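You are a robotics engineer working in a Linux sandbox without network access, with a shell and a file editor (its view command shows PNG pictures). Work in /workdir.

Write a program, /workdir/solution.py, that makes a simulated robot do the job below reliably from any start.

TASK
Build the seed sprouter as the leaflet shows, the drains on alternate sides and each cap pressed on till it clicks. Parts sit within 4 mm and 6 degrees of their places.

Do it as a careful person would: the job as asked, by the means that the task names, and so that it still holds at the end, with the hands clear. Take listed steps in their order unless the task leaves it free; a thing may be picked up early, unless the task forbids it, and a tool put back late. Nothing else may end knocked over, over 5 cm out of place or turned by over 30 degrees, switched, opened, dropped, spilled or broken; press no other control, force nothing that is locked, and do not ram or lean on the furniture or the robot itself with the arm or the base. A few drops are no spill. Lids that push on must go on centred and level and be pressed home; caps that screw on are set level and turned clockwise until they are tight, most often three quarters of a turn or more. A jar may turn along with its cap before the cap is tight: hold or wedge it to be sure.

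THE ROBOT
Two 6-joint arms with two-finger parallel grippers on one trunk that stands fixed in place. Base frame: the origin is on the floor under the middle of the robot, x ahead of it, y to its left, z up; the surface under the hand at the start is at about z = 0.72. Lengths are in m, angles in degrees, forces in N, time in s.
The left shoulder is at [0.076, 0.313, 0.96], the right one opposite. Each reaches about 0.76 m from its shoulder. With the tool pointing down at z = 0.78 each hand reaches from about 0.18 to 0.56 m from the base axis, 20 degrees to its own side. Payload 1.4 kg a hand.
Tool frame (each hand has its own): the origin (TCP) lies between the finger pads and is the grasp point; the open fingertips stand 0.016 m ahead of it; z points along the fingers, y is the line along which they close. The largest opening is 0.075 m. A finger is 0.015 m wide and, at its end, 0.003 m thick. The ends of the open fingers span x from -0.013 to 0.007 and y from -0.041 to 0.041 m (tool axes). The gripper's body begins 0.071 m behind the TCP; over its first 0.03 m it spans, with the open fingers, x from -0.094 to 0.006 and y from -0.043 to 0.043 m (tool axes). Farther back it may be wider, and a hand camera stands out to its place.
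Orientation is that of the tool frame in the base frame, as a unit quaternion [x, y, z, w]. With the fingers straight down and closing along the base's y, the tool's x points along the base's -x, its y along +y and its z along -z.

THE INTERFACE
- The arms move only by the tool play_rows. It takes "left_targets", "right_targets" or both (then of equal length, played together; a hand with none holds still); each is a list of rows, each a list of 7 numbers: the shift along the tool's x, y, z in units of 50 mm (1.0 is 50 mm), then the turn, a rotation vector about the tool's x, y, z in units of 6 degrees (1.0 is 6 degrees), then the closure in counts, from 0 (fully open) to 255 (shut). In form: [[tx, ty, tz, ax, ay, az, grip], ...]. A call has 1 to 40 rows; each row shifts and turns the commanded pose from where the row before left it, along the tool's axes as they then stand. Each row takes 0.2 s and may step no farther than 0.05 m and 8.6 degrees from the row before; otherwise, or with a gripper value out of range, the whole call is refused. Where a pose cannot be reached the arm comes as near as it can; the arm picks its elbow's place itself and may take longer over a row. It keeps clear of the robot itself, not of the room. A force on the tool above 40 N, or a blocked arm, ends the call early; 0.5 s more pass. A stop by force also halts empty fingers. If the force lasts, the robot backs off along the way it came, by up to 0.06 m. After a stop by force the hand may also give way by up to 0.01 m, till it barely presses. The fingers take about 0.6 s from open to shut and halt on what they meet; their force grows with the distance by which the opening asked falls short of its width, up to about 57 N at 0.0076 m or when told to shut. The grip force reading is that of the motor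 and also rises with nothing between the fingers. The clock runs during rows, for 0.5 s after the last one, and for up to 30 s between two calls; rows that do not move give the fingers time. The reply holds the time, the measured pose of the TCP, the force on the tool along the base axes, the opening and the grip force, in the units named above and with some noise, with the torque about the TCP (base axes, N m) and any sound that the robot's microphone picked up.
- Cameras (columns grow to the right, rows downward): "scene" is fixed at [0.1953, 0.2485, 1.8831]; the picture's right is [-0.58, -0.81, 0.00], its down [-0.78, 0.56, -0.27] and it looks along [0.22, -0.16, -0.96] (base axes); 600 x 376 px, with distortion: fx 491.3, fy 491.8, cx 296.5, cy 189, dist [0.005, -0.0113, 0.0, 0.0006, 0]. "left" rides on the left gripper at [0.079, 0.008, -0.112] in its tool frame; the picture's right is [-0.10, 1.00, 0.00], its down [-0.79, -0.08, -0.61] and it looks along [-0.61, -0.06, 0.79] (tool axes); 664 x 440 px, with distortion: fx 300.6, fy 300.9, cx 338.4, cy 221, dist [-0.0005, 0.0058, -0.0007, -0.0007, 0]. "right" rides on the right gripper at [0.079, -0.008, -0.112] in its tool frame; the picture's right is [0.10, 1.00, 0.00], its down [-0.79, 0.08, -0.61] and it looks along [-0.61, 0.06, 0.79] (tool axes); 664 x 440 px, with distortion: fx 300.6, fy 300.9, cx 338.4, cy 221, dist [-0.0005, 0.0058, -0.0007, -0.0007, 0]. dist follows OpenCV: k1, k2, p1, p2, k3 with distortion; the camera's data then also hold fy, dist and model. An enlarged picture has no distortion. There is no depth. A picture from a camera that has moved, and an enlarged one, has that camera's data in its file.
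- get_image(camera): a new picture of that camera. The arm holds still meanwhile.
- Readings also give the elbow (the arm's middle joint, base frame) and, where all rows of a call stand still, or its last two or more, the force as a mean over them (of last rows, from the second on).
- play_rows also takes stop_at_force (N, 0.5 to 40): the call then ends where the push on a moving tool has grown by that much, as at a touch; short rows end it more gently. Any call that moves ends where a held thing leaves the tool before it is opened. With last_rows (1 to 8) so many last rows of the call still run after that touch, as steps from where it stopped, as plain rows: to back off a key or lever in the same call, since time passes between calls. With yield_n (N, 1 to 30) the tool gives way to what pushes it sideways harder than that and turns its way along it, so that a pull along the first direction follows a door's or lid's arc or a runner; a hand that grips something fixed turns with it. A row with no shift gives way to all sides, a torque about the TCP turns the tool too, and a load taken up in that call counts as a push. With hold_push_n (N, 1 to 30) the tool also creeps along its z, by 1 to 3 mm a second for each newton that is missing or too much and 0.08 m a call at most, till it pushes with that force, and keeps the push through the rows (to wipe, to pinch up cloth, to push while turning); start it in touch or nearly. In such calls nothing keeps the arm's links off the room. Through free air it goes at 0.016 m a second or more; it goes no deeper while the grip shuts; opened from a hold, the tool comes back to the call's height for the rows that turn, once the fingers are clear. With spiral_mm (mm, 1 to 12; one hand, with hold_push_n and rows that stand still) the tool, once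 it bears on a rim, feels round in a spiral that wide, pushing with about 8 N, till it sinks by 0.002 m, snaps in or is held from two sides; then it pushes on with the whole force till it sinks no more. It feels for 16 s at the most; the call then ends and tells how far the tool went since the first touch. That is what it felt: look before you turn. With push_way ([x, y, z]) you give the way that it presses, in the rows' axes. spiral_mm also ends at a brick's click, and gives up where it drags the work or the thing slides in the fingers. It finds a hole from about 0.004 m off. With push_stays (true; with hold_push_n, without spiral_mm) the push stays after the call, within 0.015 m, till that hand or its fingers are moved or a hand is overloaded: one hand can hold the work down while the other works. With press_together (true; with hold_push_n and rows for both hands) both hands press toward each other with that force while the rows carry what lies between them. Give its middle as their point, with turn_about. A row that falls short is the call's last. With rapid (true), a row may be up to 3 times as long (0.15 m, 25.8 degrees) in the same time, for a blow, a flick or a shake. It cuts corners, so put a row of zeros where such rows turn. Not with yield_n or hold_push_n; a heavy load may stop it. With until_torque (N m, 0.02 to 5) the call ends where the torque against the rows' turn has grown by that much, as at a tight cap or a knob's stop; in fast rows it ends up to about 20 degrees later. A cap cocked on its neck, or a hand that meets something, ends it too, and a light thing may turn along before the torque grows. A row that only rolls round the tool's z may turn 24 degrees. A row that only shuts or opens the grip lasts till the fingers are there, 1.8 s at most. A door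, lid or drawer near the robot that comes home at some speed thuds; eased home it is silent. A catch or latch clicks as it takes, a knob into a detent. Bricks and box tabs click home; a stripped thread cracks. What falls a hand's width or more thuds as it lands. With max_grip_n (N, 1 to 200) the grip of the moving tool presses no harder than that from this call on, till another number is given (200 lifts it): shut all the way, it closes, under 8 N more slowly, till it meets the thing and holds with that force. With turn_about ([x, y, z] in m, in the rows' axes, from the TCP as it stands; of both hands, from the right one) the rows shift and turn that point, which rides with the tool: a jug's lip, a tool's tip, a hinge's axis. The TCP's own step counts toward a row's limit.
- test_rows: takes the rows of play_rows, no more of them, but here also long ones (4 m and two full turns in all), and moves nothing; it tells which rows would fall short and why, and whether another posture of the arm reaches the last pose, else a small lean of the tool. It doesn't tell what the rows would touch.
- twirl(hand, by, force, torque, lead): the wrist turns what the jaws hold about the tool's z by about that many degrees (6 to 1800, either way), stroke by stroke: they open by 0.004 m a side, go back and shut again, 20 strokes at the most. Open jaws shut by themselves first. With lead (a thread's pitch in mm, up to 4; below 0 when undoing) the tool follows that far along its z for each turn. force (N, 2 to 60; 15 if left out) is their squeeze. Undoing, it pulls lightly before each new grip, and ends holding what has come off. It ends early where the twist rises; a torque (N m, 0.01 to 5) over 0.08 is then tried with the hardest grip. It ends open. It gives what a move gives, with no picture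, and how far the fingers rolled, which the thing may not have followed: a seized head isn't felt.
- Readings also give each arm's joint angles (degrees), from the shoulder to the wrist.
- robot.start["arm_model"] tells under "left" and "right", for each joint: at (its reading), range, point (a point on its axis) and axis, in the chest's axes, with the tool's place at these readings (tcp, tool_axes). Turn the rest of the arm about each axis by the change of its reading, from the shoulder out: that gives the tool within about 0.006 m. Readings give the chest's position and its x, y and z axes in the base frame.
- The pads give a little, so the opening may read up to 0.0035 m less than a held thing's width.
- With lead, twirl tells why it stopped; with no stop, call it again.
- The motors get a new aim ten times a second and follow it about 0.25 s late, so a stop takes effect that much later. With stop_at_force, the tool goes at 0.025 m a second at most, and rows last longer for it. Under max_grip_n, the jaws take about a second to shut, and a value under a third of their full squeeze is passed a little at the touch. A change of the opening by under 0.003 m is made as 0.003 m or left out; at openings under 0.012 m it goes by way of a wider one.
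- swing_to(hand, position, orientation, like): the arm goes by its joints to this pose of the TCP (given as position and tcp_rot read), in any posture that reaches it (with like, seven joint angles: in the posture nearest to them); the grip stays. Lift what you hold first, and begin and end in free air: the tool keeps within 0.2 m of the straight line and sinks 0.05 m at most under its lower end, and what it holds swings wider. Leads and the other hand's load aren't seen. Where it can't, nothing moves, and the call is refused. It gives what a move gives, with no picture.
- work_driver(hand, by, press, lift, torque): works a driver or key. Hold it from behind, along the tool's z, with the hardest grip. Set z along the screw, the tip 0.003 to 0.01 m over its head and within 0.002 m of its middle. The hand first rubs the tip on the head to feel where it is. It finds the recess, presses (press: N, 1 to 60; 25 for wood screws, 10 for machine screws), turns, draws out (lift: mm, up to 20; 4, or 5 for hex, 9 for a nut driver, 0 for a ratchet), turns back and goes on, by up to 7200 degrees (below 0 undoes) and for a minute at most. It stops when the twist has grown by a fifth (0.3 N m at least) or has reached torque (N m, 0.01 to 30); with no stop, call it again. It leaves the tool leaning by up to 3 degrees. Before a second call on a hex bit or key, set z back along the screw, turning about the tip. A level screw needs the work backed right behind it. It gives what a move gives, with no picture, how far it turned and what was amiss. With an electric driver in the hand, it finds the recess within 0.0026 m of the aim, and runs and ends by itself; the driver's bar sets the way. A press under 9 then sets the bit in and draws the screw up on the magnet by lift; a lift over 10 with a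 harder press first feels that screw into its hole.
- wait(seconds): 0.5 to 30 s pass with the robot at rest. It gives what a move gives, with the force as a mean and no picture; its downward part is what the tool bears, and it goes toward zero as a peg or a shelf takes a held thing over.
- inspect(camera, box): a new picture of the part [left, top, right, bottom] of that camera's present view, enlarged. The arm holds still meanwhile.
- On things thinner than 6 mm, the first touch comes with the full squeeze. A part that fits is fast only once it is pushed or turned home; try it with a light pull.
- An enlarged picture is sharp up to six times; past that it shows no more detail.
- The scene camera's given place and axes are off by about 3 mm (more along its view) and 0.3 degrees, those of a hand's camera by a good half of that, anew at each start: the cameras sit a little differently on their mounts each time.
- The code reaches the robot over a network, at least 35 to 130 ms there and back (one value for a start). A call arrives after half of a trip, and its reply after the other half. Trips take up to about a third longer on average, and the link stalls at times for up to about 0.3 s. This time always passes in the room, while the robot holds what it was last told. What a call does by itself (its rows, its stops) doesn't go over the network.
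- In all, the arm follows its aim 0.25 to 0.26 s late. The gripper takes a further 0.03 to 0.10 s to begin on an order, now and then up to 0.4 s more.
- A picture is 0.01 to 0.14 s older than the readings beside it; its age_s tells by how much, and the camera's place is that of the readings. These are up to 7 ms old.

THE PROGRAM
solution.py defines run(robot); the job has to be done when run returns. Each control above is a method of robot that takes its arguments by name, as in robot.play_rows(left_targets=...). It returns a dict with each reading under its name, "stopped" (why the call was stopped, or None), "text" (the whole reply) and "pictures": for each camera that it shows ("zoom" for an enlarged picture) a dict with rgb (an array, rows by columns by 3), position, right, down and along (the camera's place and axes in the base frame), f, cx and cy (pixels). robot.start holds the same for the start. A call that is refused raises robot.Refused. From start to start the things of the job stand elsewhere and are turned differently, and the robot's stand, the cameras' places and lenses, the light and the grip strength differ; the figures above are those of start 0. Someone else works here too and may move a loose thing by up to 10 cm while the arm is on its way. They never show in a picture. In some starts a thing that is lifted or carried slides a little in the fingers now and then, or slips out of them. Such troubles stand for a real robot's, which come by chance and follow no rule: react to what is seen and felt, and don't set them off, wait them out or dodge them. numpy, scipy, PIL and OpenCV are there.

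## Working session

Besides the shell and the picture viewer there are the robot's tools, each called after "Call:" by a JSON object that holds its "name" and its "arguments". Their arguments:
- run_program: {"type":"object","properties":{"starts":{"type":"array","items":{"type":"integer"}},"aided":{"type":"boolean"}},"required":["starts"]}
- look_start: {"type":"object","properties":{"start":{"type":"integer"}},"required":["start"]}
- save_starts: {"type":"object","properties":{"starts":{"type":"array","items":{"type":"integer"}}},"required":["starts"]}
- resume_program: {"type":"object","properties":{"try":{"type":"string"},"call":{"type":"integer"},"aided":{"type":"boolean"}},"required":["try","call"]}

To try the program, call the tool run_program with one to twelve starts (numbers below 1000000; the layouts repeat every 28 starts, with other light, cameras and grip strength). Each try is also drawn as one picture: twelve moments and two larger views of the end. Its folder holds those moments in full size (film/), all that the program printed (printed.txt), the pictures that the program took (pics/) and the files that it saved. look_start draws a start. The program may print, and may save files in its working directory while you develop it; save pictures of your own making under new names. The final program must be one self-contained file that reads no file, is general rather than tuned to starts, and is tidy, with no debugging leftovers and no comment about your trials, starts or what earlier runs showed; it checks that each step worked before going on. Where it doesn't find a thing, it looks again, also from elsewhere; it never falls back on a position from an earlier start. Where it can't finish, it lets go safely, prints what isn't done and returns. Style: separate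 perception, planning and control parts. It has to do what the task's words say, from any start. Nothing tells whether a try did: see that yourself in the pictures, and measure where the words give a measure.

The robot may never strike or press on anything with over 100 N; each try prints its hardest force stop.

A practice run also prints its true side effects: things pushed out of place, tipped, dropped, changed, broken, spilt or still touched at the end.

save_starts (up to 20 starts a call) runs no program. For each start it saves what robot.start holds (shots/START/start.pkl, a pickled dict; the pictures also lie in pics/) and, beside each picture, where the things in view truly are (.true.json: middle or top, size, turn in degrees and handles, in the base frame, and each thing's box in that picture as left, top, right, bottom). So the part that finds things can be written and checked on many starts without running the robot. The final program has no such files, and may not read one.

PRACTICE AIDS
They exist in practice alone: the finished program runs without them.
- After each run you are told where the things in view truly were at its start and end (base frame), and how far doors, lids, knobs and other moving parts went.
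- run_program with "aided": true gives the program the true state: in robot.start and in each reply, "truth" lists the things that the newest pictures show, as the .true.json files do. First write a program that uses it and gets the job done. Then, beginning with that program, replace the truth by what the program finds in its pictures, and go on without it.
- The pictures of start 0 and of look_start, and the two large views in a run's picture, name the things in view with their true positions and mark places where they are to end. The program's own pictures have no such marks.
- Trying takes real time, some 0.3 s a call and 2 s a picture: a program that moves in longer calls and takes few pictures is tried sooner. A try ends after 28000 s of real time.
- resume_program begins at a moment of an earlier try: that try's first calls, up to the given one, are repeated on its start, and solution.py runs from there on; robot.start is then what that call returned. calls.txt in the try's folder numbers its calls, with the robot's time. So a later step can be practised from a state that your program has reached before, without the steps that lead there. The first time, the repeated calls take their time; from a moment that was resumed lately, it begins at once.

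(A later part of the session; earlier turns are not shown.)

```bash
cd /workdir && cat dev/p1_geometry.py dev/p2_fit.py
```

```text
"""Builds the seed sprouter: dish, three seed trays, water tray, lid, dividers and caps.

The file has four parts. Geometry holds the parts' and the gripper's measures. Perception finds
the parts in pictures and fits their edges. Planning chooses grasps and paths. Control moves the
arms, checks each step and runs the job.
"""
import copy
import functools
import itertools
import math

import cv2
import numpy as np
from scipy.linalg import block_diag
from scipy.spatial import ConvexHull, cKDTree
from scipy.spatial.transform import Rotation

# ======================================================================================
# Geometry
# ======================================================================================

MM = 0.001
DEG = math.pi / 180
TABLE = 0.72
HANDS = ("left", "right")
UP = np.array([0.0, 0.0, 1.0])


def rot(vector):
    return cv2.Rodrigues(np.array(vector, float))[0]


def rotvec(matrix):
    return Rotation.from_matrix(matrix).as_rotvec()


def rot_z(angle):
    c, s = math.cos(angle), math.sin(angle)
    return np.array([[c, -s, 0.0], [s, c, 0.0], [0.0, 0.0, 1.0]])


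def rot_y(angle):
    c, s = math.cos(angle), math.sin(angle)
    return np.array([[c, 0.0, s], [0.0, 1.0, 0.0], [-s, 0.0, c]])


def pose(turn=None, place=(0.0, 0.0, 0.0)):
    result = np.eye(4)
    if turn is not None:
        result[:3, :3] = turn
    result[:3, 3] = place
    return result


def inverse(frame):
    return pose(frame[:3, :3].T, -frame[:3, :3].T @ frame[:3, 3])


def apply(frame, points):
    """Points carried by a frame, or by each of an array of frames."""
    if frame.ndim == 2:
        return np.asarray(points, float) @ frame[:3, :3].T + frame[:3, 3]
    return points @ frame[:, :3, :3].transpose(0, 2, 1) + frame[:, None, :3, 3]


def shifted(frame, shift):
    result = frame.copy()
    result[..., :3, 3] += shift
    return result


def nudged(frame, step):
    """The frame after a step (shift, rotation vector) in base axes about its own origin."""
    return pose(rot(step[3:]) @ frame[:3, :3], frame[:3, 3] + step[:3])


def step_between(start, end):
    """The step for which nudged(start, step) is end."""
    return np.r_[end[:3, 3] - start[:3, 3], rotvec(end[:3, :3] @ start[:3, :3].T)]


def upright(x, y, z, yaw=0.0):
    return pose(rot_z(yaw), (x, y, z))


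def yaw_of(frame):
    return math.atan2(frame[1, 0] - frame[0, 1], frame[0, 0] + frame[1, 1])


def tilt_of(frame):
    return math.acos(min(1.0, max(-1.0, frame[2, 2])))


def levelled(frame, z=None):
    return upright(frame[0, 3], frame[1, 3], frame[2, 3] if z is None else z, yaw_of(frame))


def wrap(angle, period=2 * math.pi):
    return (angle + period / 2) % period - period / 2


def length(vector):
    return float(np.linalg.norm(vector))


def skew(v):
    return np.array([[0.0, -v[2], v[1]], [v[2], 0.0, -v[0]], [-v[1], v[0], 0.0]])


def tool_pose(place, heading, lean=0.0):
    """Fingers down, camera on the side opposite to the heading, tips leaning toward the heading."""
    return pose(rot_z(heading) @ rot_y(-lean) @ np.diag([-1.0, 1.0, -1.0]), place)


def spread(shift, turn):
    """Covariance of a step from its standard deviations (one number or three for each half)."""
    return np.diag(np.r_[np.ones(3) * shift, np.ones(3) * turn] ** 2)


def lever(origin, point):
    """Turns a step of a body, taken about origin, into the same step taken about point."""
    result = np.eye(6)
    result[:3, 3:] = -skew(np.asarray(point) - origin)
    return result


class Box:
    def __init__(self, low, high):
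        self.low, self.high = np.array(low) * MM, np.array(high) * MM

    def crossing(self, points, ways):
        """Where along the rays they enter and leave the box."""
        ways = np.where(np.abs(ways) < 1e-9, 1e-9, ways)
        a, b = (self.low + 0.2 * MM - points) / ways, (self.high - 0.2 * MM - points) / ways
        return np.minimum(a, b).max(1), np.maximum(a, b).min(1)

    def distance(self, points):
        over = np.maximum(self.low - points, points - self.high)
        return np.linalg.norm(np.maximum(over, 0), axis=-1) + np.minimum(over.max(-1), 0)


class Cylinder:
    """Upright, with its axis at x = offset."""

    def __init__(self, radius, bottom, top, offset=0.0):
        self.radius, self.bottom, self.top = radius * MM, bottom * MM, top * MM
        self.axis = np.array([offset * MM, 0.0])

    def crossing(self, points, ways):
        p, d = points[:, :2] - self.axis, ways[:, :2]
        a, b = (d * d).sum(1) + 1e-12, (p * d).sum(1)
        square = b * b - a * ((p * p).sum(1) - (self.radius - 0.2 * MM) ** 2)
        root = np.sqrt(np.maximum(square, 0))
        rise = np.where(np.abs(ways[:, 2]) < 1e-9, 1e-9, ways[:, 2])
        u, v = (self.bottom + 0.2 * MM - points[:, 2]) / rise, (self.top - 0.2 * MM - points[:, 2]) / rise
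        return np.maximum((-b - root) / a, np.minimum(u, v)), np.minimum((-b + root) / a, np.maximum(u, v))

    def distance(self, points):
        out = np.linalg.norm(points[..., :2] - self.axis, axis=-1) - self.radius
        over = np.maximum(self.bottom - points[..., 2], points[..., 2] - self.top)
        return np.hypot(np.maximum(out, 0), np.maximum(over, 0)) + np.minimum(np.maximum(out, over), 0)


MAIN, MINOR, RING = 0, 1, 2


class Shape:
    """A part's solids and the edges that show in pictures. Measures in mm, origin under its middle.

    The period is the turn after which the part looks the same again; 0 for a round part.
    """

    def __init__(self, name, colour, size, solids, period=360):
        self.name, self.colour, self.solids = name, colour, solids
        self.period = period * DEG
        self.size = np.array(size) * MM
        self.middle = np.array([0.0, 0.0, self.size[2] / 2])
        self.corners = np.array(list(itertools.product((-0.5, 0.5), (-0.5, 0.5), (0, 1)))) * self.size
        self.points, self.tangents, self.kinds = np.zeros((0, 3)), np.zeros((0, 3)), np.zeros(0, int)
        self.outlines = []

    def add(self, points, tangents, kind):
        self.points = np.vstack([self.points, points * MM])
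        self.tangents = np.vstack([self.tangents, tangents])
        self.kinds = np.r_[self.kinds, np.broadcast_to(kind, len(points))]

    def line(self, start, end, count, kind=MAIN):
        start, way = np.array(start, float), np.subtract(end, start)
        share = (np.arange(count)[:, None] + 0.5) / count
        self.add(start + share * way, np.tile(way / length(way), (count, 1)), kind)

    def rectangle(self, half_x, half_y, z, count, kind=MAIN):
        for sign in (-1, 1):
            self.line((sign * half_x, 2 - half_y, z), (sign * half_x, half_y - 2, z), count, kind)
            self.line((2 - half_x, sign * half_y, z), (half_x - 2, sign * half_y, z), count, kind)

    def circle(self, radius, z, count, kind=MAIN, offset=0.0, within=np.inf):
        angle = np.arange(count) * 2 * math.pi / count
        points = np.c_[offset + radius * np.cos(angle), radius * np.sin(angle), np.full(count, z)]
        keep = np.abs(points[:, :2]).max(1) < within
        self.add(points[keep], np.c_[-np.sin(angle), np.cos(angle), 0 * angle][keep], kind)

    def edges(self, eye):
        """Points, tangents and kinds of the edges, with the round sides' outlines as seen from eye."""
        points, tangents, kinds = [self.points], [self.tangents], [self.kinds]
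        for side, count, kind in self.outlines:
            way = eye[:2] - side.axis
            if length(way) > 1.5 * side.radius:
                heights = np.linspace(side.bottom + MM, side.top - MM, count)
                for sign in (-1, 1):
                    angle = math.atan2(way[1], way[0]) + sign * math.acos(side.radius / length(way))
                    foot = side.axis + side.radius * np.array([math.cos(angle), math.sin(angle)])
                    points.append(np.c_[np.tile(foot, (count, 1)), heights])
                    tangents.append(np.tile(UP, (count, 1)))
                    kinds.append(np.full(count, kind))
        return np.vstack(points), np.vstack(tangents), np.concatenate(kinds)

    def hides(self, points, eye, behind=False):
        """Which points (in the part's frame) the part hides from the eye, or with behind also backs."""
        hidden = np.zeros(len(points), bool)
        for solid in self.solids:
            enter, leave = solid.crossing(points, eye - points)
            hidden |= np.minimum(leave, 1.0) > np.maximum(enter, -10.0 * behind) + 1e-6
        return hidden

    def distance(self, points):
        return np.min([solid.distance(points) for solid in self.solids], axis=0)


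OUTER, INNER, FOOT, FLOOR, RIM, DRAIN = 65.0, 62.5, 6.0, 9.0, 42.0, 34.0
HOLDER_SLOTS = (-40, 0, 40)


def walls(bottom, top):
    return [Box((-OUTER, -OUTER, bottom), (-INNER, OUTER, top)), Box((INNER, -OUTER, bottom), (OUTER, OUTER, top)),
            Box((-OUTER, -OUTER, bottom), (OUTER, -INNER, top)), Box((-OUTER, INNER, bottom), (OUTER, OUTER, top))]


def add_rim(shape, bottom, top):
    shape.rectangle(OUTER - 0.1, OUTER - 0.1, top - 0.1, 22)
    shape.rectangle(INNER, INNER, top - 0.1, 22)
    shape.rectangle(OUTER - 0.1, OUTER - 0.1, bottom + 0.1, 12, MINOR)
    for x, y in itertools.product((-1, 1), repeat=2):
        shape.line((x * (OUTER - 0.4), y * (OUTER - 0.4), bottom + 3), (x * (OUTER - 0.4), y * (OUTER - 0.4), top - 3), 5, MINOR)


def tray_shape(name, colour, ribs):
    solids = walls(FOOT, RIM) + [Box((-OUTER, -OUTER, FOOT), (OUTER, OUTER, FLOOR)), Cylinder(5, FLOOR, 19.5, DRAIN)]
    if ribs:
        solids += [Box((-6, 54, FLOOR), (6, INNER, 30)), Box((-6, -INNER, FLOOR), (6, -54, 30))]
    shape = Shape(name, colour, (130, 130, RIM), solids)
    add_rim(shape, FOOT, RIM)
    shape.circle(3.0, 21.0, 12, MINOR, DRAIN)
    for ring in range(11):
        shape.circle(11.9 + 7.45 * ring, FLOOR, 24 + 4 * ring, RING, DRAIN, within=58)
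    return shape


def dish_shape():
    shape = Shape("drip dish", "white", (130, 130, 46), walls(0, 46) + [Box((-OUTER, -OUTER, 0), (OUTER, OUTER, 3))], 90)
    add_rim(shape, 0, 46)
    shape.rectangle(INNER, INNER, 3, 8, MINOR)
    return shape


def lid_shape():
    knob, nipple = Cylinder(16, 10, 28.5), Cylinder(7, 30, 38.5)
    shape = Shape("lid", "white", (130, 130, 40), [Box((-OUTER, -OUTER, FOOT), (OUTER, OUTER, 10)), knob, nipple], 90)
    shape.rectangle(OUTER - 0.1, OUTER - 0.1, 9.9, 26)
    shape.rectangle(OUTER - 0.1, OUTER - 0.1, FOOT + 0.1, 16, MINOR)
    shape.circle(16, 10, 32, MINOR)
    shape.circle(16, 28.5, 32, MINOR)
    shape.circle(7, 38.5, 16, MINOR)
    shape.outlines = [(knob, 8, MINOR), (nipple, 4, MINOR)]
    return shape


def cap_shape(name, colour, radius, height):
    side = Cylinder(radius, 0, height - 1.5)
    shape = Shape(name, colour, (2 * radius, 2 * radius, height), [side, Cylinder(radius - 1.5, 0, height)], 0)
    shape.circle(radius, 0, 48)
    shape.circle(radius - 1.5, height, 36)
    shape.outlines = [(side, 12, MAIN)]
    return shape


def divider_shape():
    shape = Shape("divider", "white", (3, 122, 22), [Box((-1.5, -61, 0), (1.5, 61, 22))], 180)
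    for sign in (-1, 1):
        shape.line((sign * 1.5, -59, 22), (sign * 1.5, 59, 22), 30)
        shape.line((sign * 1.5, -59, 0), (sign * 1.5, 59, 0), 20, MINOR)
        for z in (0, 22):
            shape.line((-0.6, sign * 61, z), (0.6, sign * 61, z), 3, MINOR)
        for x in (-1.5, 1.5):
            shape.line((x, sign * 61, 2), (x, sign * 61, 20), 8, MINOR)
    return shape


@functools.lru_cache(maxsize=None)
def holder_shape(slots):
    """The wooden holder with dividers standing in these slots."""
    solids = [Box((-58, -45, 0), (58, 45, 8))]
    solids += [Box((x - 6, y - 6, 8), (x + 6, y + 6, 17)) for x in HOLDER_SLOTS for y in (-36, 36)]
    solids += [Box((x - 1.5, -61, 8), (x + 1.5, 61, 30)) for x in slots]
    shape = Shape("divider holder", "wood", (116, 122, 30), solids, period=180)
    shape.slots = slots
    shape.rectangle(58, 45, 8, 24)
    shape.rectangle(58, 45, 0, 16, MINOR)
    for x in slots:
        shape.add(DIVIDER.points / MM + (x, 0, 8), DIVIDER.tangents, DIVIDER.kinds)
    return shape


SEED_TRAY = tray_shape("seed tray", "green", ribs=True)
WATER_TRAY = tray_shape("water tray", "blue", ribs=False)
DISH, LID, DIVIDER = dish_shape(), lid_shape(), divider_shape()
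SIPHON_CAP, VENT_CAP = cap_shape("siphon cap", "red", 9.5, 20), cap_shape("vent cap", "yellow", 14, 16)
TRAYS, CAPS = (SEED_TRAY, WATER_TRAY), (SIPHON_CAP, VENT_CAP)
STAND = Shape("stand", None, (360, 900, 1400), [Box((-100, -440, 785), (168, 440, 862)), Cylinder(45, 0, 1400, -30)])

# A finger's sections in the tool frame: z, the least and the greatest x, and its thickness (mm).
FINGER = ((16, -4, 6, 3), (0, -13, 6.5, 6), (-30, -33, 7, 17), (-48, -58, 7, 24), (-60, -92, 7, 29), (-71, -94, 7, 29))
# The gripper's body as boxes (mm) with their frames in the tool frame: slide, motor, stalk and camera.
BODY = (((-94, -48, -101), (8, 48, -66), pose()), ((-76, -32, -200), (-12, 32, -101), pose()),
        ((-12, -20, -136), (80, 20, -107), pose()),
        ((-13, -21, -26), (13, 21, 0), pose(rot_y(-37.6 * DEG), (0.079, 0, -0.112))))
WIDEST = 75 * MM


def gripper_hulls(opening):
    """The fingers and the body as corner points of convex pieces in the tool frame."""
    hulls = []
    for sign in (-1, 1):
        for sections in zip(FINGER, FINGER[1:]):
            hulls.append(np.array([(x * MM, sign * (opening / 2 + y * MM), z * MM)
                                   for z, low, high, thick in sections for x in (low, high) for y in (0, thick)]))
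    return hulls + [apply(frame, np.array(list(itertools.product(*zip(low, high)))) * MM) for low, high, frame in BODY]


def skin(corners, spacing, faces):
    """Points on the edges, or on the faces too, of one of the gripper's pieces."""
    block = corners.reshape(2, 2, 2, 3)
    counts = [2 + int(np.linalg.norm(np.diff(block, axis=axis), axis=-1).max() / spacing) for axis in range(3)]
    shares = np.array(list(itertools.product(*(np.linspace(0, 1, count) for count in counts))))
    shares = shares[(shares % 1 == 0).sum(1) >= (1 if faces else 2)]
    return np.einsum("na,nb,nc,abcd->nd", *(np.c_[1 - share, share] for share in shares.T), block)


@functools.lru_cache(maxsize=None)
def gripper_cloud(opening):
    """Points that cover the gripper in the tool frame, and the room that each needs round it."""
    hulls = gripper_hulls(opening)
    pieces = [(skin(hull, 3.5 * MM if hull[:, 2].min() > -35 * MM else 10 * MM, False), 0.0) for hull in hulls[:-len(BODY)]]
    pieces += [(skin(hull, 18 * MM, True), 3 * MM) for hull in hulls[-len(BODY):]]
    return np.vstack([points for points, _ in pieces]), np.concatenate([np.full(len(points), room) for points, room in pieces])


class Arm:
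    """An arm's kinematics. Its joints: swing, shoulder, elbow and wrist pitch, side tilt, and roll.

    The methods take one pose or posture, or arrays of them.
    """

    SHOULDER, UPPER, FORE, WRIST = 0.02, 0.264, 0.2523, 0.0737
< truncated lines 365-379 >
...ead, across = c * turn[..., 0, :] + s * turn[..., 1, :], c * turn[..., 1, :] - s * turn[..., 0, :]
        pitch = np.arctan2(ahead[..., 2], turn[..., 2, 2]) % (2 * math.pi)
        out = np.hypot(wrist[..., 0], wrist[..., 1]) - self.SHOULDER - self.WRIST * np.sin(pitch)
        up = wrist[..., 2] - self.WRIST * np.cos(pitch)
        cosine = (out ** 2 + up ** 2 - self.UPPER ** 2 - self.FORE ** 2) / (2 * self.UPPER * self.FORE)
        elbow = np.arccos(np.clip(cosine, -1, 1))
        shoulder = np.arctan2(out, up) - np.arctan2(self.FORE * np.sin(elbow), self.UPPER + self.FORE * np.cos(elbow))
        return np.stack([swing, shoulder, elbow - np.maximum(cosine - 1, 0), pitch - shoulder - elbow,
                         -np.arcsin(np.clip(across[..., 2], -1, 1)), np.arctan2(across[..., 0], across[..., 1])], -1)

    def slack(self, joints):
        """How far the joint nearest to its limit is from it."""
        return np.minimum(joints - self.LOW, self.HIGH - joints).min(-1)

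    def chain(self, joints):
        """The tool's pose, and a point and the direction of each joint's axis."""
        swing, side, roll = joints[..., 0], joints[..., 4, None], joints[..., 5, None]
        outward = np.stack([np.cos(swing), np.sin(swing), 0 * swing], -1)
        normal = np.cross(UP, outward)
        pitches = np.cumsum(joints[..., 1:4], -1)[..., None]
        links = np.sin(pitches) * outward[..., None, :] + np.cos(pitches) * UP
        points = [self.base + 0 * outward, self.base + self.SHOULDER * outward]
        for index, size in enumerate((self.UPPER, self.FORE, self.WRIST)):
            points.append(points[-1] + size * links[..., index, :])
        hinge = np.cross(normal, links[..., 2, :])
        along = np.cos(side) * links[..., 2, :] - np.sin(side) * normal
        x = np.cos(roll) * hinge + np.sin(roll) * np.cross(along, hinge)
        tools = np.zeros(joints.shape[:-1] + (4, 4))
        tools[..., :3, :3] = np.stack([x, np.cross(along, x), along], -1)
        tools[..., :3, 3] = points[-1] + tools[..., :3, :3] @ self.TOOL
        tools[..., 3, 3] = 1
        return tools, np.stack(points + points[-1:], -2), np.stack([UP + 0 * outward, normal, normal, normal, hinge, along], -2)

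    def jacobian(self, joints):
        """The tool's step for a small turn of each joint."""
        tool, points, axes = self.chain(joints)
        return np.vstack([np.cross(axes, tool[:3, 3] - points).T, axes.T])

    def balls(self, joints):
        """Centres of balls of LINK_RADIUS that cover the links from the elbow to the wrist's motors."""
        _, points, axes = self.chain(joints)
        shoulder, elbow, knuckle, wrist = (points[..., index, :] for index in range(1, 5))
        centres = [(shoulder + 2 * elbow) / 3] + [elbow + share * (knuckle - elbow) for share in np.linspace(0, 1, 6)]
        return np.stack(centres + [wrist, wrist - 0.06 * axes[..., 4, :]], -2)


def other_hand(hand):
    return HANDS[1 - HANDS.index(hand)]


LINK_RADIUS = 0.045
ARMS = {hand: Arm(hand) for hand in HANDS}
# ======================================================================================
# Perception
# ======================================================================================


# Each colour's range of hue (degrees), saturation and value.
COLOURS = {"red": ((-22, 14), (0.45, 1), (0.2, 1)), "yellow": ((36, 64), (0.5, 1), (0.4, 1)),
           "wood": ((16, 46), (0.33, 0.9), (0.12, 0.85)), "green": ((72, 150), (0.35, 1), (0.1, 1)),
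           "blue": ((190, 230), (0.4, 1), (0.15, 1)), "white": ((-30, 330), (0, 0.22), (0.35, 1))}


def to_hsv(rgb):
    hsv = cv2.cvtColor(np.clip(rgb, 0, 1).astype(np.float32), cv2.COLOR_RGB2HSV)
    hsv[..., 0] = (hsv[..., 0] + 30) % 360 - 30
    return hsv


def resemblance(tones, colour):
    """From 0 to 1: how well these tones pass for the colour, in shade or sheen too."""
    if colour == "wood":
        return np.maximum(resemblance(tones, "yellow"), resemblance(tones, "white"))
    hue, saturation, value = np.moveaxis(to_hsv(tones ** 2), -1, 0)
    if colour == "white":
        return np.clip((0.5 - saturation) / 0.15, 0, 1) * np.clip((value - 0.12) / 0.1, 0, 1)
    low, high = COLOURS[colour][0]
    return np.clip((saturation - 0.12) / 0.13, 0, 1) * (hue > low - 20) * (hue < high + 15)


class Picture:
    """A camera's view: its lens, the best guess of its true pose, its pixels, and what the grippers hide."""

    def __init__(self, data, camera):
        self.camera = camera
        self.rgb = np.asarray(data["rgb"])
        self.height, self.width = self.rgb.shape[:2]
        u, _, v = np.linalg.svd(np.column_stack([data["right"], data["down"], data["along"]]))
        self.read_pose = pose(u @ v, data["position"])
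        self.pose = self.read_pose
        self.focal = np.array([data["f"], data.get("fy", data["f"])], float)
        self.centre = np.array([data["cx"], data["cy"]], float) - 0.5
        self.lens = np.array(data.get("dist", np.zeros(5)), float)
        self.tones = cv2.GaussianBlur(np.sqrt(self.rgb.astype(np.float32) / 255), (0, 0), 0.6)
        self.hidden = np.zeros((self.height, self.width), np.uint8)

    def moved(self, frame):
        """The same lens at another pose, to foresee what it would show."""
        view = copy.copy(self)
        view.pose, view.hidden = frame, np.zeros_like(self.hidden)
        return view

    @property
    def eye(self):
        return self.pose[:3, 3]

    def project(self, points):
        local = apply(inverse(self.pose), points)
        depth = np.maximum(local[..., 2], 5 * MM)
        x, y = local[..., 0] / depth, local[..., 1] / depth
        k1, k2, p1, p2, k3 = self.lens
        r = np.minimum(x * x + y * y, 3.0)
        gain = 1 + r * (k1 + r * (k2 + r * k3))
        return np.stack([x * gain + p2 * r + 2 * (p1 * x * y + p2 * x * x) * (r < 3),
                         y * gain + p1 * r + 2 * (p2 * x * y + p1 * y * y) * (r < 3)], -1) * self.focal + self.centre

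    def rays(self, pixels):
        plain = (np.asarray(pixels, float).reshape(-1, 1, 2) - self.centre) / self.focal
        plain = cv2.undistortPoints(plain, np.eye(3), self.lens).reshape(-1, 2)
        ways = np.c_[plain, np.ones(len(plain))] @ self.pose[:3, :3].T
        return ways / np.linalg.norm(ways, axis=1)[:, None]

    def on_level(self, pixels, z):
        ways = self.rays(pixels)
        return self.eye + ways * ((z - self.eye[2]) / np.minimum(ways[:, 2], -0.02))[:, None]

    def shows(self, pixels, border=3):
        column, row = np.round(np.clip(pixels, -1, 1e4)).astype(int).T
        inside = (column >= border) & (column < self.width - border) & (row >= border) & (row < self.height - border)
        return inside & (self.hidden[np.clip(row, 0, self.height - 1), np.clip(column, 0, self.width - 1)] == 0)

    def hide(self, hulls, margin):
        """Marks convex bodies (corner points in the base frame), grown by the margin, as hiding."""
        for corners in hulls:
            depth = apply(inverse(self.pose), corners)[:, 2]
            if depth.min() > 15 * MM:
                outline = cv2.convexHull(np.clip(self.project(corners), -5000, 5000).round().astype(np.int32))
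                cv2.fillConvexPoly(self.hidden, outline, 1)
                cv2.polylines(self.hidden, [outline], True, 1, max(1, int(2 * margin * self.focal[0] / depth.mean())))


def sample(image, pixels):
    pixels = pixels.astype(np.float32)
    return cv2.remap(image, pixels[..., 0], pixels[..., 1], cv2.INTER_LINEAR, borderMode=cv2.BORDER_REPLICATE)


def visible_edges(picture, shape, frame, others=()):
    """The part's edge points (base frame) that should show, with their tangents and kinds."""
    eye = apply(inverse(frame), picture.eye)
    points, tangents, kinds = shape.edges(eye)
    keep = ~shape.hides(points, eye)
    points = apply(frame, points)
    for other, other_frame in others:
        back = inverse(other_frame)
        keep &= ~other.hides(apply(back, points), apply(back, picture.eye))
    keep &= picture.shows(picture.project(points)) & ((points - picture.eye) @ picture.pose[:3, 2] > 20 * MM)
    return points[keep], tangents[keep] @ frame[:3, :3].T, kinds[keep]


class EdgeEvidence:
    """For each visible edge point of a part: the picture's edges across it, and how a step moves it."""

    CANDIDATES = 5

    def __init__(self, picture, shape, frame, doubt, others):
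        points, tangents, self.kinds = visible_edges(picture, shape, frame, others)
        self.count = len(points)
        if not self.count:
            return
        pixels = picture.project(points)
        along = picture.project(points + 0.1 * MM * tangents) - pixels
        along /= np.linalg.norm(along, axis=1)[:, None] + 1e-12
        across = np.c_[-along[:, 1], along[:, 0]]
        slope = np.stack([((picture.project(points + 0.01 * MM * axis) - pixels) * across).sum(1) / (0.01 * MM)
                          for axis in np.eye(3)], 1)
        self.jacobian = np.c_[slope, np.cross(points - frame[:3, 3], slope)]
        sway = np.sqrt(np.einsum("ni,ij,nj->n", self.jacobian, doubt, self.jacobian))
        self.reach = float(np.clip(2.5 * np.percentile(sway, 80), 4, 45))
        per_mm = float(np.median(np.linalg.norm(slope, axis=1))) * MM
        self.grain = max(1.0, per_mm / 3.5)
        self.jacobian /= self.grain
        self.worth = np.where(self.kinds == MAIN, 1.0, 0.6)
        back, aside = inverse(frame), slope / np.linalg.norm(slope, axis=1)[:, None] * 0.8 * MM
        covered = [shape.hides(apply(back, points + way * aside), apply(back, picture.eye), behind=True) for way in (-1, 1)]
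        self._find_candidates(picture, pixels, along, across, per_mm, covered, shape.colour)

    def _find_candidates(self, picture, pixels, along, across, per_mm, covered, colour):
        gap = int(round(2 * self.grain))
        width = max(3, int(round(2.2 * per_mm)))
        pad = max(gap, width)
        offsets = np.arange(-int(2 * self.reach) - pad, int(2 * self.reach) + pad + 1) * 0.5
        line = pixels[:, None] + across[:, None] * offsets[None, :, None]
        profile = np.mean([sample(picture.tones, line + along[:, None] * a) for a in (-3, -1.5, 0, 1.5, 3)], axis=0)
        size = len(offsets)

        def part(shift):
            return profile[:, pad + shift:size - pad + shift]

        response = np.linalg.norm(part(gap) - part(-gap), axis=2)
        groove = np.minimum(part(width).sum(2), part(-width).sum(2)) - part(0).sum(2)
        smooth = (part(width) + part(-width)).sum(2) / 2 - part(0).sum(2)
        ring = self.kinds == RING
        response[ring] = np.maximum(smooth, 0)[ring]
        peaks = np.zeros_like(response)
        peaks[:, 1:-1] = response[:, 1:-1] * ((response[:, 1:-1] > response[:, :-2]) & (response[:, 1:-1] >= response[:, 2:]))
        peaks[ring] *= (groove > 0.3 * smooth)[ring]
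        coloured = resemblance(profile, colour)
        for way, side in zip((-1, 1), covered):
            peaks[side] *= coloured[side, pad + way * pad:size - pad + way * pad]
        best = np.clip(np.argsort(-peaks, axis=1)[:, :self.CANDIDATES], 1, peaks.shape[1] - 2)
        rows = np.arange(len(peaks))[:, None]
        before, at, after = response[rows, best - 1], response[rows, best], response[rows, best + 1]
        fine = np.clip(0.5 * (before - after) / np.minimum(before - 2 * at + after, -1e-9), -0.5, 0.5)
        self.offsets = offsets[pad + best] + 0.5 * fine
        strength = peaks[rows, best] ** 2
        found = pixels[:, None] + across[:, None] * self.offsets[..., None]
        self.weights = strength / (strength + 0.016 ** 2) * picture.shows(found.reshape(-1, 2), 1).reshape(best.shape)
        self.offsets = (self.offsets / self.grain).astype(np.float32)

    def likeness(self, steps, width, stride=1):
        """For each step, edge point and candidate: how well they agree."""
        moved = (steps @ self.jacobian[::stride].T).astype(np.float32)
        miss = self.offsets[None, ::stride] - moved[:, :, None]
        return self.weights[::stride] * np.exp(-0.5 * np.minimum((miss / width) ** 2, 40))

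    def gain(self, steps, width, stride):
        return 0.25 * stride * np.log(self.likeness(steps, width, stride).max(2) + 0.25) @ self.worth[::stride]

    def normal_equations(self, steps, width):
        like = self.likeness(steps, width)
        share = like / (like.sum(2, keepdims=True) + 0.15) * (self.worth / (4 * max(width, 0.7) ** 2))[:, None]
        return (self.jacobian.T * share.sum(2)[:, None]) @ self.jacobian, (share * self.offsets).sum(2) @ self.jacobian


class Fit:
    """A fitted pose, what the picture tells of it, and the share of each kind of edge that was found.

    Information and pull are the two sides of the normal equations for the step from the guess.
    """

    def __init__(self, guess, frame, information, pull, kinds, support):
        self.guess, self.frame, self.information, self.pull = guess, frame, information, pull
        self.seen = int((kinds == MAIN).sum())
        self.main, self.minor, self.rings = (float(support[kinds == kind].mean()) if (kinds == kind).sum() > 5 else 0.0
                                             for kind in (MAIN, MINOR, RING))


def fit_edges(picture, shape, guess, doubt, others=()):
    """Fits the part's pose to the edges in the picture. Doubt is the covariance of the guess."""
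    belief = np.linalg.inv(doubt)
    frame, search = guess, doubt
    result = Fit(guess, guess, np.zeros((6, 6)), np.zeros(6), np.zeros(0), np.zeros(0))
    for turn in range(3):
        evidence = EdgeEvidence(picture, shape, frame, search, others)
        if evidence.count < 12:
            break
        home, reach = step_between(frame, guess), evidence.reach / evidence.grain

        def merit(steps, width, stride=1):
            away = steps - home
            return evidence.gain(steps, width, stride) - 0.5 * np.einsum("ki,ij,kj->k", away, belief, away)

        steps, widths = np.zeros((1, 6)), (1.2, 0.8, 0.6, 0.6)
        if turn == 0 and reach > 4.5:
            draws = np.random.default_rng(0).standard_normal((1500, 6)) * np.linspace(0.2, 1.1, 1500)[:, None]
            draws = draws @ np.linalg.cholesky(search).T
            coarse = max(1.5, reach / 7)
            ranked = np.argsort(-merit(draws, coarse, max(1, evidence.count // 130)))
            steps, widths = np.vstack([steps, draws[ranked[:15]]]), np.geomspace(coarse, 0.6, 12)
        for width in widths:
            information, pull = evidence.normal_equations(steps, width)
            steps = np.linalg.solve(information + belief, (pull + belief @ home)[..., None])[..., 0]
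        best = int(np.argmax(merit(steps, 0.8)))
        frame = nudged(frame, steps[best])
        result = Fit(guess, frame, information[best], (information[best] + belief) @ step_between(guess, frame),
                     evidence.kinds, evidence.likeness(steps[best:best + 1], 1.0)[0].max(1))
        search = np.linalg.inv(information[best] + belief)
    return result
```

```bash
cd /workdir && sed -n 360,382p dev/p1_geometry.py; cat dev/p3_find.py dev/p4_world.py
```

```text
    The methods take one pose or posture, or arrays of them.
    """

    SHOULDER, UPPER, FORE, WRIST = 0.02, 0.264, 0.2523, 0.0737
    TOOL = np.array([0.044, 0.0, 0.1666])
    LOW = np.array([-100, -85, 20.5, -74, -88, -118]) * DEG
    HIGH = np.array([100, 115, 158, 101.8, 88, 118]) * DEG

    def __init__(self, hand):
        self.side = 1 if hand == "left" else -1
        self.base = np.array([0.06, 0.3 * self.side, 0.96])

    def solve(self, tools):
        """The joints for tool poses. Out of reach, the elbow's bend comes out below zero."""
        turn = tools[..., :3, :3]
        wrist = tools[..., :3, 3] - turn @ self.TOOL - self.base
        swing = np.arctan2(wrist[..., 1], wrist[..., 0])
        c, s = np.cos(swing)[..., None], np.sin(swing)[..., None]
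        ahead, across = c * turn[..., 0, :] + s * turn[..., 1, :], c * turn[..., 1, :] - s * turn[..., 0, :]
        pitch = np.arctan2(ahead[..., 2], turn[..., 2, 2]) % (2 * math.pi)
        out = np.hypot(wrist[..., 0], wrist[..., 1]) - self.SHOULDER - self.WRIST * np.sin(pitch)
        up = wrist[..., 2] - self.WRIST * np.cos(pitch)
TABLE_LOW, TABLE_HIGH = np.array([0.13, -0.62]), np.array([0.93, 0.80])


def colour_masks(picture):
    """Where each colour shows, once the camera's cast is taken out."""
    rgb = cv2.GaussianBlur(picture.rgb.astype(np.float32) / 255, (0, 0), 0.6)
    grey = rgb[(rgb.min(2) > 0.72 * rgb.max(2)) & (rgb.min(2) > 0.3)]
    if len(grey) > 2000:
        cast = np.median(grey, axis=0)
        rgb = rgb * (cast.mean() / cast)
    hsv = to_hsv(rgb)
    return {name: cv2.inRange(hsv, *np.array(ranges, float).T) // 255 for name, ranges in COLOURS.items()}


class TopView:
    """A picture laid out on a level plane, with the direction and strength of its edges."""

    CELL = 2.5 * MM

    def __init__(self, picture, z):
        self.z = z
        grid = np.stack(np.meshgrid(*(np.arange(a, b, self.CELL) for a, b in zip(TABLE_LOW, TABLE_HIGH)), [z]), -1)[:, :, 0]
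        self.pixels = picture.project(grid)
        ahead = (grid - picture.eye) @ picture.pose[:3, 2] > 30 * MM
        self.shown = (picture.shows(self.pixels.reshape(-1, 2)).reshape(ahead.shape) & ahead).astype(np.uint8)
        self.shown = cv2.erode(self.shown, np.ones((3, 3), np.uint8)).astype(np.float32)
        top = cv2.GaussianBlur(sample(picture.tones, self.pixels), (0, 0), 0.5)
        dx, dy = (cv2.Sobel(top, cv2.CV_32F, a, 1 - a, scale=1 / 8) for a in (1, 0))
        xx, yy, xy = (dx * dx).sum(2), (dy * dy).sum(2), (dx * dy).sum(2)
        self.doubled = np.dstack([xx - yy, 2 * xy]) * (self.shown / (xx + yy + 0.012 ** 2))[..., None]

    def rectangles(self, half_x, half_y, count):
        """The best places for a rectangle of this size: (score, frame), best first."""
        height, width = self.shown.shape
        best, best_yaw = np.zeros((height, width), np.float32), np.zeros((height, width), np.float32)
        for yaw in np.arange(0, 90 if half_x == half_y else 180, 6) * DEG:
            score = self._score(yaw, half_x, half_y)
            best_yaw[score > best] = yaw
            best = np.maximum(best, score)
        best = cv2.GaussianBlur(best, (0, 0), 1.0)
        found = []
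        for _ in range(count):
            _, score, _, (column, row) = cv2.minMaxLoc(best)
            found.append((score, upright(*(TABLE_LOW + self.CELL * np.array([column, row])), TABLE, best_yaw[row, column])))
            cv2.circle(best, (column, row), int(20 * MM / self.CELL), 0, -1)
        return found

    def _score(self, yaw, half_x, half_y):
        height, width = self.shown.shape
        size = int(math.hypot(height, width))
        warp = cv2.getRotationMatrix2D((width / 2, height / 2), yaw / DEG, 1)
        warp[:, 2] += ((size - width) / 2, (size - height) / 2)
        aligned = self.doubled @ np.array([math.cos(2 * yaw), math.sin(2 * yaw)], np.float32)
        aligned, shown = (cv2.warpAffine(image, warp, (size, size)) for image in (aligned, self.shown))
        sides = []
        for sign, axis, across, along in ((1, 1, half_x, half_y), (-1, 0, half_y, half_x)):
            window = (1, int(1.8 * along / self.CELL))[::sign]
            share = cv2.blur(shown, window)
            line = (cv2.blur(np.maximum(sign * aligned, 0) ** 3, window) + 0.06) / (share + 0.2) * 1.2
            line = cv2.dilate(line, np.ones((1, 5)[::sign], np.uint8))
            sides += [np.roll(line, way * round(across / self.CELL), axis) for way in (-1, 1)]
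        return cv2.warpAffine(np.prod(sides, axis=0) ** 0.25, warp, (width, height), flags=cv2.WARP_INVERSE_MAP)

    def share(self, mask, frame, half):
        """The share of a square's shown area that the mask covers."""
        steps = np.linspace(-half, half, 12)
        points = apply(frame, np.stack(np.meshgrid(steps, steps, [0.0]), -1).reshape(-1, 3))
        cells = ((points[:, :2] - TABLE_LOW) / self.CELL)[None]
        shown = sample(self.shown, cells)
        return float((sample(mask, sample(self.pixels, cells)) * shown).sum() / (shown.sum() + 20))


def rectangle_sightings(picture, masks, shapes):
    """Where the larger parts may stand: (shape, pixel, height of that pixel's point, yaw), best first."""
    sightings = []
    for z, half_x, half_y, colours, least in ((44, 64, 64, ("green", "blue", "white"), 0.5), (9, 65, 65, ("white",), 0.5),
                                              (8, 58, 45, ("wood",), 0.25)):
        group = [s for s in shapes if s.colour in colours and s is not DIVIDER and (s.size[2] > 41 * MM) == (z > 40)]
        if group:
            view = TopView(picture, TABLE + z * MM)
            for score, frame in view.rectangles(half_x * MM, half_y * MM, 12):
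                pixel = picture.project(frame[:3, 3] + z * MM * UP)
                sightings += [(score, shape, pixel, z * MM, yaw_of(frame)) for shape in group
                              if score > 0.42 and view.share(masks[shape.colour], frame, 40 * MM) > least]
    return [sighting[1:] for sighting in sorted(sightings, key=lambda sighting: -sighting[0])]


def cap_sightings(picture, masks, shapes):
    """Spots of a cap's colour and size, in the form of rectangle_sightings."""
    sightings = []
    for shape in (shape for shape in shapes if shape in CAPS):
        _, _, stats, centres = cv2.connectedComponentsWithStats(masks[shape.colour] & (1 - picture.hidden))
        for area, pixel in zip(stats[1:, cv2.CC_STAT_AREA], centres[1:]):
            place = picture.on_level(pixel, TABLE + shape.middle[2])[0]
            way = place - picture.eye
            slant = way @ picture.pose[:3, 2] / length(way)
            expected = shape.size[0] * shape.size[2] * 1.15 * (picture.focal[0] / length(way)) ** 2 / slant ** 3
            if 0.45 < area / expected < 1.7 and np.all((place[:2] > TABLE_LOW) & (place[:2] < TABLE_HIGH)):
                sightings.append((shape, pixel, shape.middle[2], 0.0))
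    return sightings
class Part:
    """One part. Its frame is in the base frame, or in the tool frame while a hand holds it."""

    def __init__(self, shape, frame, states):
        self.shape, self.frame, self.states = shape, frame, states
        self.hand = None
        self.built = False


class World:
    """A Kalman filter over the parts' poses and over how far the hands and cameras are from their readings.

    A hand's error is made of offsets of its joints, a fixed offset in its own frame, and a sway
    that fades and is drawn anew as the arm moves.
    """

    JOINTS = np.diag((np.array([0.4, 0.7, 0.8, 0.8, 0.8, 1.5]) * DEG) ** 2)
    OFFSET = spread(4 * MM, 3 * DEG)
    SWAY = spread(2 * MM, 0.7 * DEG)
    SWAY_FADES = 45 * DEG
    FIT_FLAW = spread(0.25 * MM, 0.15 * DEG)
    FIT_TRUST = 0.3

    def __init__(self, start):
        self.doubt = np.zeros((0, 0))
        self.states = {hand: self._grow(block_diag(self.JOINTS, self.OFFSET, self.SWAY)) for hand in HANDS}
        self.states["scene"] = self._grow(spread(4 * MM, 0.3 * DEG))
        self.error = np.zeros(len(self.doubt))
        self.parts, self.read, self.opening, self.force = [], {}, {}, {}
        self.note(start)
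        self.lens = {camera: Picture(data, camera) for camera, data in start["pictures"].items()}
        self.mount = {hand: inverse(self.read[hand]) @ self.lens[hand].read_pose for hand in HANDS}

    def _grow(self, doubt):
        self.doubt = block_diag(self.doubt, doubt) if len(self.doubt) else doubt
        return np.arange(len(self.doubt) - len(doubt), len(self.doubt))

    def _remap(self, states, rows, noise):
        """Replaces these states by linear combinations of all states, plus noise."""
        change = np.eye(len(self.doubt))
        change[states] = rows
        self.doubt = change @ self.doubt @ change.T
        self.doubt[np.ix_(states, states)] += noise

    def _rows(self, states, block):
        rows = np.zeros((6, len(self.doubt)))
        rows[:, states] = block
        return rows

    def note(self, reply):
        """Takes in the readings of a reply."""
        for hand in HANDS:
            read = pose(Rotation.from_quat(reply[hand + "_tcp_rot"]).as_matrix(), reply[hand + "_position"])
            moved = length(self.joints(hand) - ARMS[hand].solve(read)) if hand in self.read else 0.0
            if moved > 0.3 * DEG:
                kept, sway = math.exp(-moved / self.SWAY_FADES), self.states[hand][12:]
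                self.error[sway] *= kept
                self._remap(sway, self._rows(sway, kept * np.eye(6)), (1 - kept ** 2) * self.SWAY)
            self.read[hand], self.opening[hand] = read, reply[hand + "_opening"]
            self.force[hand] = np.array(reply[hand + "_force"])

    def joints(self, hand):
        return ARMS[hand].solve(self.read[hand])

    def _error_basis(self, hand, read):
        turn = read[:3, :3]
        return np.hstack([ARMS[hand].jacobian(ARMS[hand].solve(read)), block_diag(turn, turn), np.eye(6)])

    def tool(self, hand, read=None):
        """Where the tool truly is, now or at another reading."""
        read = self.read[hand] if read is None else read
        return nudged(read, self._error_basis(hand, read) @ self.error[self.states[hand]])

    def reading_for(self, hand, tool):
        """The reading at which the tool is truly at this pose."""
        read = self.read[hand]
        for _ in range(2):
            read = tool @ inverse(self.tool(hand, read)) @ read
        return read

    def camera_pose(self, camera):
        if camera in HANDS:
            return self.tool(camera) @ self.mount[camera]
        return nudged(self.lens[camera].read_pose, self.error[self.states[camera]])

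    def frame(self, part):
        return self.tool(part.hand) @ part.frame if part.hand else part.frame

    def bodies(self, without=()):
        return [(part.shape, self.frame(part)) for part in self.parts if part not in without]

    def loose(self, shape=None):
        return [part for part in self.parts if not part.built and not part.hand and shape in (None, part.shape)]

    def held(self, hand):
        return next((part for part in self.parts if part.hand == hand), None)

    def mask(self, picture, tools=None):
        """Marks what the grippers hide in the picture, where they are or at the given poses."""
        for hand in HANDS:
            tool = (tools or {}).get(hand, self.tool(hand))
            picture.hide([apply(tool, hull) for hull in gripper_hulls(self.opening[hand])],
                         (2 if hand == picture.camera else 3) * MM)
        return picture

    def view(self, camera):
        """What the camera should show now."""
        return self.mask(self.lens[camera].moved(self.camera_pose(camera)))

    def adopt(self, camera, data):
        """Makes a picture of a camera's reply."""
        picture = Picture(data, camera)
        if camera in HANDS:
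            self.read[camera] = picture.read_pose @ inverse(self.mount[camera])
        picture.pose = self.camera_pose(camera)
        return self.mask(picture)

    def _carrier_rows(self, carrier, point):
        """How the states move a point that rides on a hand or on the scene camera."""
        if carrier in HANDS:
            block = lever(self.tool(carrier)[:3, 3], point) @ self._error_basis(carrier, self.read[carrier])
        else:
            block = lever(self.camera_pose(carrier)[:3, 3], point)
        return self._rows(self.states[carrier], block)

    def _part_rows(self, part):
        if not part.hand:
            return self._rows(part.states, np.eye(6))
        turn = self.tool(part.hand)[:3, :3]
        return self._rows(part.states, block_diag(turn, turn)) + self._carrier_rows(part.hand, self.frame(part)[:3, 3])

    def _seen_rows(self, camera, part):
        return self._part_rows(part) - self._carrier_rows(camera, self.frame(part)[:3, 3])

    def camera_doubt(self, camera, point):
        rows = self._carrier_rows(camera, point)
        return rows @ self.doubt @ rows.T

    def seen_doubt(self, camera, part, slack=None):
        """The covariance of the part's pose as this camera sees it, were it loosened by the slack."""
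        rows = self._seen_rows(camera, part)
        doubt = rows @ self.doubt @ rows.T + self.FIT_FLAW
        return doubt if slack is None else doubt + rows[:, part.states] @ slack @ rows[:, part.states].T

    def absorb(self, picture, part, fit):
        """Corrects all states by a fit of this part in this picture."""
        rows, information = self._seen_rows(picture.camera, part), self.FIT_TRUST * fit.information
        pull = self.FIT_TRUST * fit.pull + information @ step_between(self.frame(part), fit.guess)
        gain = self.doubt @ rows.T @ np.linalg.inv(np.eye(6) + information @ self.seen_doubt(picture.camera, part))
        change = gain @ pull
        self.doubt -= gain @ information @ rows @ self.doubt
        self.doubt = (self.doubt + self.doubt.T) / 2
        self.error += change[:len(self.error)]
        for other in self.parts:
            other.frame = nudged(other.frame, change[other.states])
        picture.pose = self.camera_pose(picture.camera)

    def add(self, shape, frame, doubt):
        self.parts.append(Part(shape, frame, self._grow(doubt)))
        return self.parts[-1]

    def loosen(self, part, doubt):
        """The part may have moved by this much."""
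        self.doubt[np.ix_(part.states, part.states)] += doubt

    def reset(self, part, frame, doubt):
        """Forgets what was known of the part's pose."""
        part.frame = frame
        self._remap(part.states, 0.0, doubt)

    def hand_over(self, part, hand):
        """From now on the part rides on this hand, or with None stands in the room, where it is now."""
        frame, rows = self.frame(part), self._part_rows(part)
        if hand:
            back = self.tool(hand)[:3, :3].T
            rows = block_diag(back, back) @ (rows - self._carrier_rows(hand, frame[:3, 3]))
            frame = inverse(self.tool(hand)) @ frame
        part.hand, part.frame = hand, frame
        self._remap(part.states, rows, 0.0)


ON_TABLE = spread((60 * MM, 60 * MM, 0.2 * MM), (0.1 * DEG, 0.1 * DEG, 20 * DEG))


def shown_share(picture, shape, frame, others=()):
    """The share of the part's main edges, of those facing the camera, that the picture should show."""
    eye = apply(inverse(frame), picture.eye)
    points, _, kinds = shape.edges(eye)
    facing = (kinds[~shape.hides(points, eye)] == MAIN).sum()
    return (visible_edges(picture, shape, frame, others)[2] == MAIN).sum() / max(facing, 1)


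class Eyes:
    """Takes pictures, finds parts in them and keeps the world up to date."""

    def __init__(self, robot, world):
        self.robot, self.world = robot, world

    def picture(self, camera):
        return self.world.adopt(camera, self.robot.get_image(camera=camera)["pictures"][camera])

    def close_up(self, camera, points, margin):
        """An enlarged picture round these points, as far as they are in view."""
        view = self.world.view(camera)
        size = np.array([view.width, view.height], float)
        pixels = view.project(points)
        pad = margin * view.focal[0] / length(points.mean(0) - view.eye)
        low, high = np.clip(pixels.min(0) - pad, 0, size), np.clip(pixels.max(0) + pad, 0, size)
        half = size / 2 * np.clip(((high - low) / size).max(), 1 / 6, 1)
        if half[0] > 0.45 * size[0]:
            return self.picture(camera)
        middle = np.clip((low + high) / 2, half, size - half)
        box = [int(round(value)) for value in np.r_[middle - half, middle + half]]
        return self.world.adopt(camera, self.robot.inspect(camera=camera, box=box)["pictures"]["zoom"])

    def fit(self, picture, part, slack=None):
        """Fits a known part. Tells whether it was there, or None if too little of it should show.

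        Slack is how far the part may have been displaced; it counts only if the picture speaks for it.
        """
        world = self.world
        frame, others = world.frame(part), world.bodies(without=[part])
        fit = fit_edges(picture, part.shape, frame, 2 * world.seen_doubt(picture.camera, part), others)
        if slack is not None and fit.seen >= 20 and fit.main < 0.9:
            wider = fit_edges(picture, part.shape, frame, 2 * world.seen_doubt(picture.camera, part, slack), others)
            if wider.seen >= 20 and wider.main > max(fit.main + 0.07, 0.5):
                world.loosen(part, slack)
                fit = wider
        if fit.seen < 20:
            return None
        if fit.main < 0.5:
            return False
        world.absorb(picture, part, fit)
        return True

    def look(self, camera, part, slack=None):
        """Measures the part in an enlarged picture. Tells what fit tells."""
        world = self.world
        points, _, kinds = visible_edges(world.view(camera), part.shape, world.frame(part), world.bodies(without=[part]))
        if (kinds == MAIN).sum() < 20:
            return None
        sway = np.sqrt(np.diag(world.seen_doubt(camera, part, slack))[:3]).max()
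        return self.fit(self.close_up(camera, points, 5 * MM + 2.5 * sway), part, slack)

    def scan(self, camera, wanted):
        """Looks over all that the camera shows for the wanted shapes, and adds those it finds."""
        world, picture = self.world, self.picture(camera)
        known, wanted, masks = list(world.parts), list(wanted), colour_masks(picture)
        self._confirm_all(picture, rectangle_sightings(picture, masks, set(wanted)), wanted)
        known = [part for part in known if part.shape not in CAPS and self._well_shown(picture, part.shape, world.frame(part), [part])]
        for part in sorted(known, key=lambda part: length(world.frame(part)[:3, 3] - picture.eye))[:2]:
            self.look(camera, part)
        picture.pose = world.camera_pose(camera)
        self._confirm_all(picture, cap_sightings(picture, masks, set(wanted)), wanted)

    def _confirm_all(self, picture, sightings, wanted):
        for sighting in sightings:
            if sighting[0] in wanted and self._confirm(picture, *sighting):
                wanted.remove(sighting[0])

    def _well_shown(self, picture, shape, frame, without=()):
        way = frame[:3, 3] - picture.eye
        return -way[2] > 0.42 * length(way) and shown_share(picture, shape, frame, self.world.bodies(without)) > 0.62

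    def _confirm(self, picture, shape, pixel, height, yaw):
        """Checks a sighting, first in its own picture and then in an enlarged one, and adds the part."""
        world = self.world
        picture.pose = world.camera_pose(picture.camera)
        place = picture.on_level(pixel, TABLE + height)[0]
        guess = upright(place[0], place[1], TABLE, yaw)
        unsure = world.camera_doubt(picture.camera, place)
        if self._taken(shape, guess, math.sqrt(unsure[0, 0] + unsure[1, 1])) or not self._well_shown(picture, shape, guess):
            return False
        ray = (place - picture.eye) / (place - picture.eye)[2]
        doubt = 2 * block_diag(np.outer(ray, ray) * unsure[2, 2], unsure[3:5, 3:5], 0.0)
        doubt += spread((4 * MM, 4 * MM, 0.5 * MM), (0.2 * DEG, 0.2 * DEG, 3 * DEG))
        if shape not in CAPS:
            rough = fit_edges(picture, shape, guess, doubt, world.bodies())
            if rough.main < 0.45:
                return False
            guess, doubt = rough.frame, np.linalg.inv(0.03 * rough.information + np.linalg.inv(doubt))
        close = self.close_up(picture.camera, apply(guess, shape.corners), 10 * MM)
        fit = fit_edges(close, shape, guess, doubt, world.bodies())
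        if shape in TRAYS:
            fits = sorted((fit_edges(close, shape, fit.frame @ pose(rot_z(turn * 90 * DEG)), spread(MM, 0.5 * DEG), world.bodies())
                           for turn in range(4)), key=lambda fit: -fit.rings)
            if fits[0].rings < 1.4 * fits[1].rings:
                return False
            fit = fits[0]
        if fit.seen < 30 or fit.main < 0.66 or shape not in CAPS and fit.minor < 0.45:
            return False
        world.absorb(close, world.add(shape, levelled(fit.frame, TABLE), ON_TABLE), fit)
        return True

    def _taken(self, shape, frame, doubt):
        """Whether a known part stands at that place."""
        for other, other_frame in self.world.bodies():
            apart = length((frame - other_frame)[:2, 3])
            if apart < 0.4 * (shape.size[0] + other.size[0]) + (2 * doubt if other is shape else 0):
                return True
        return False
```

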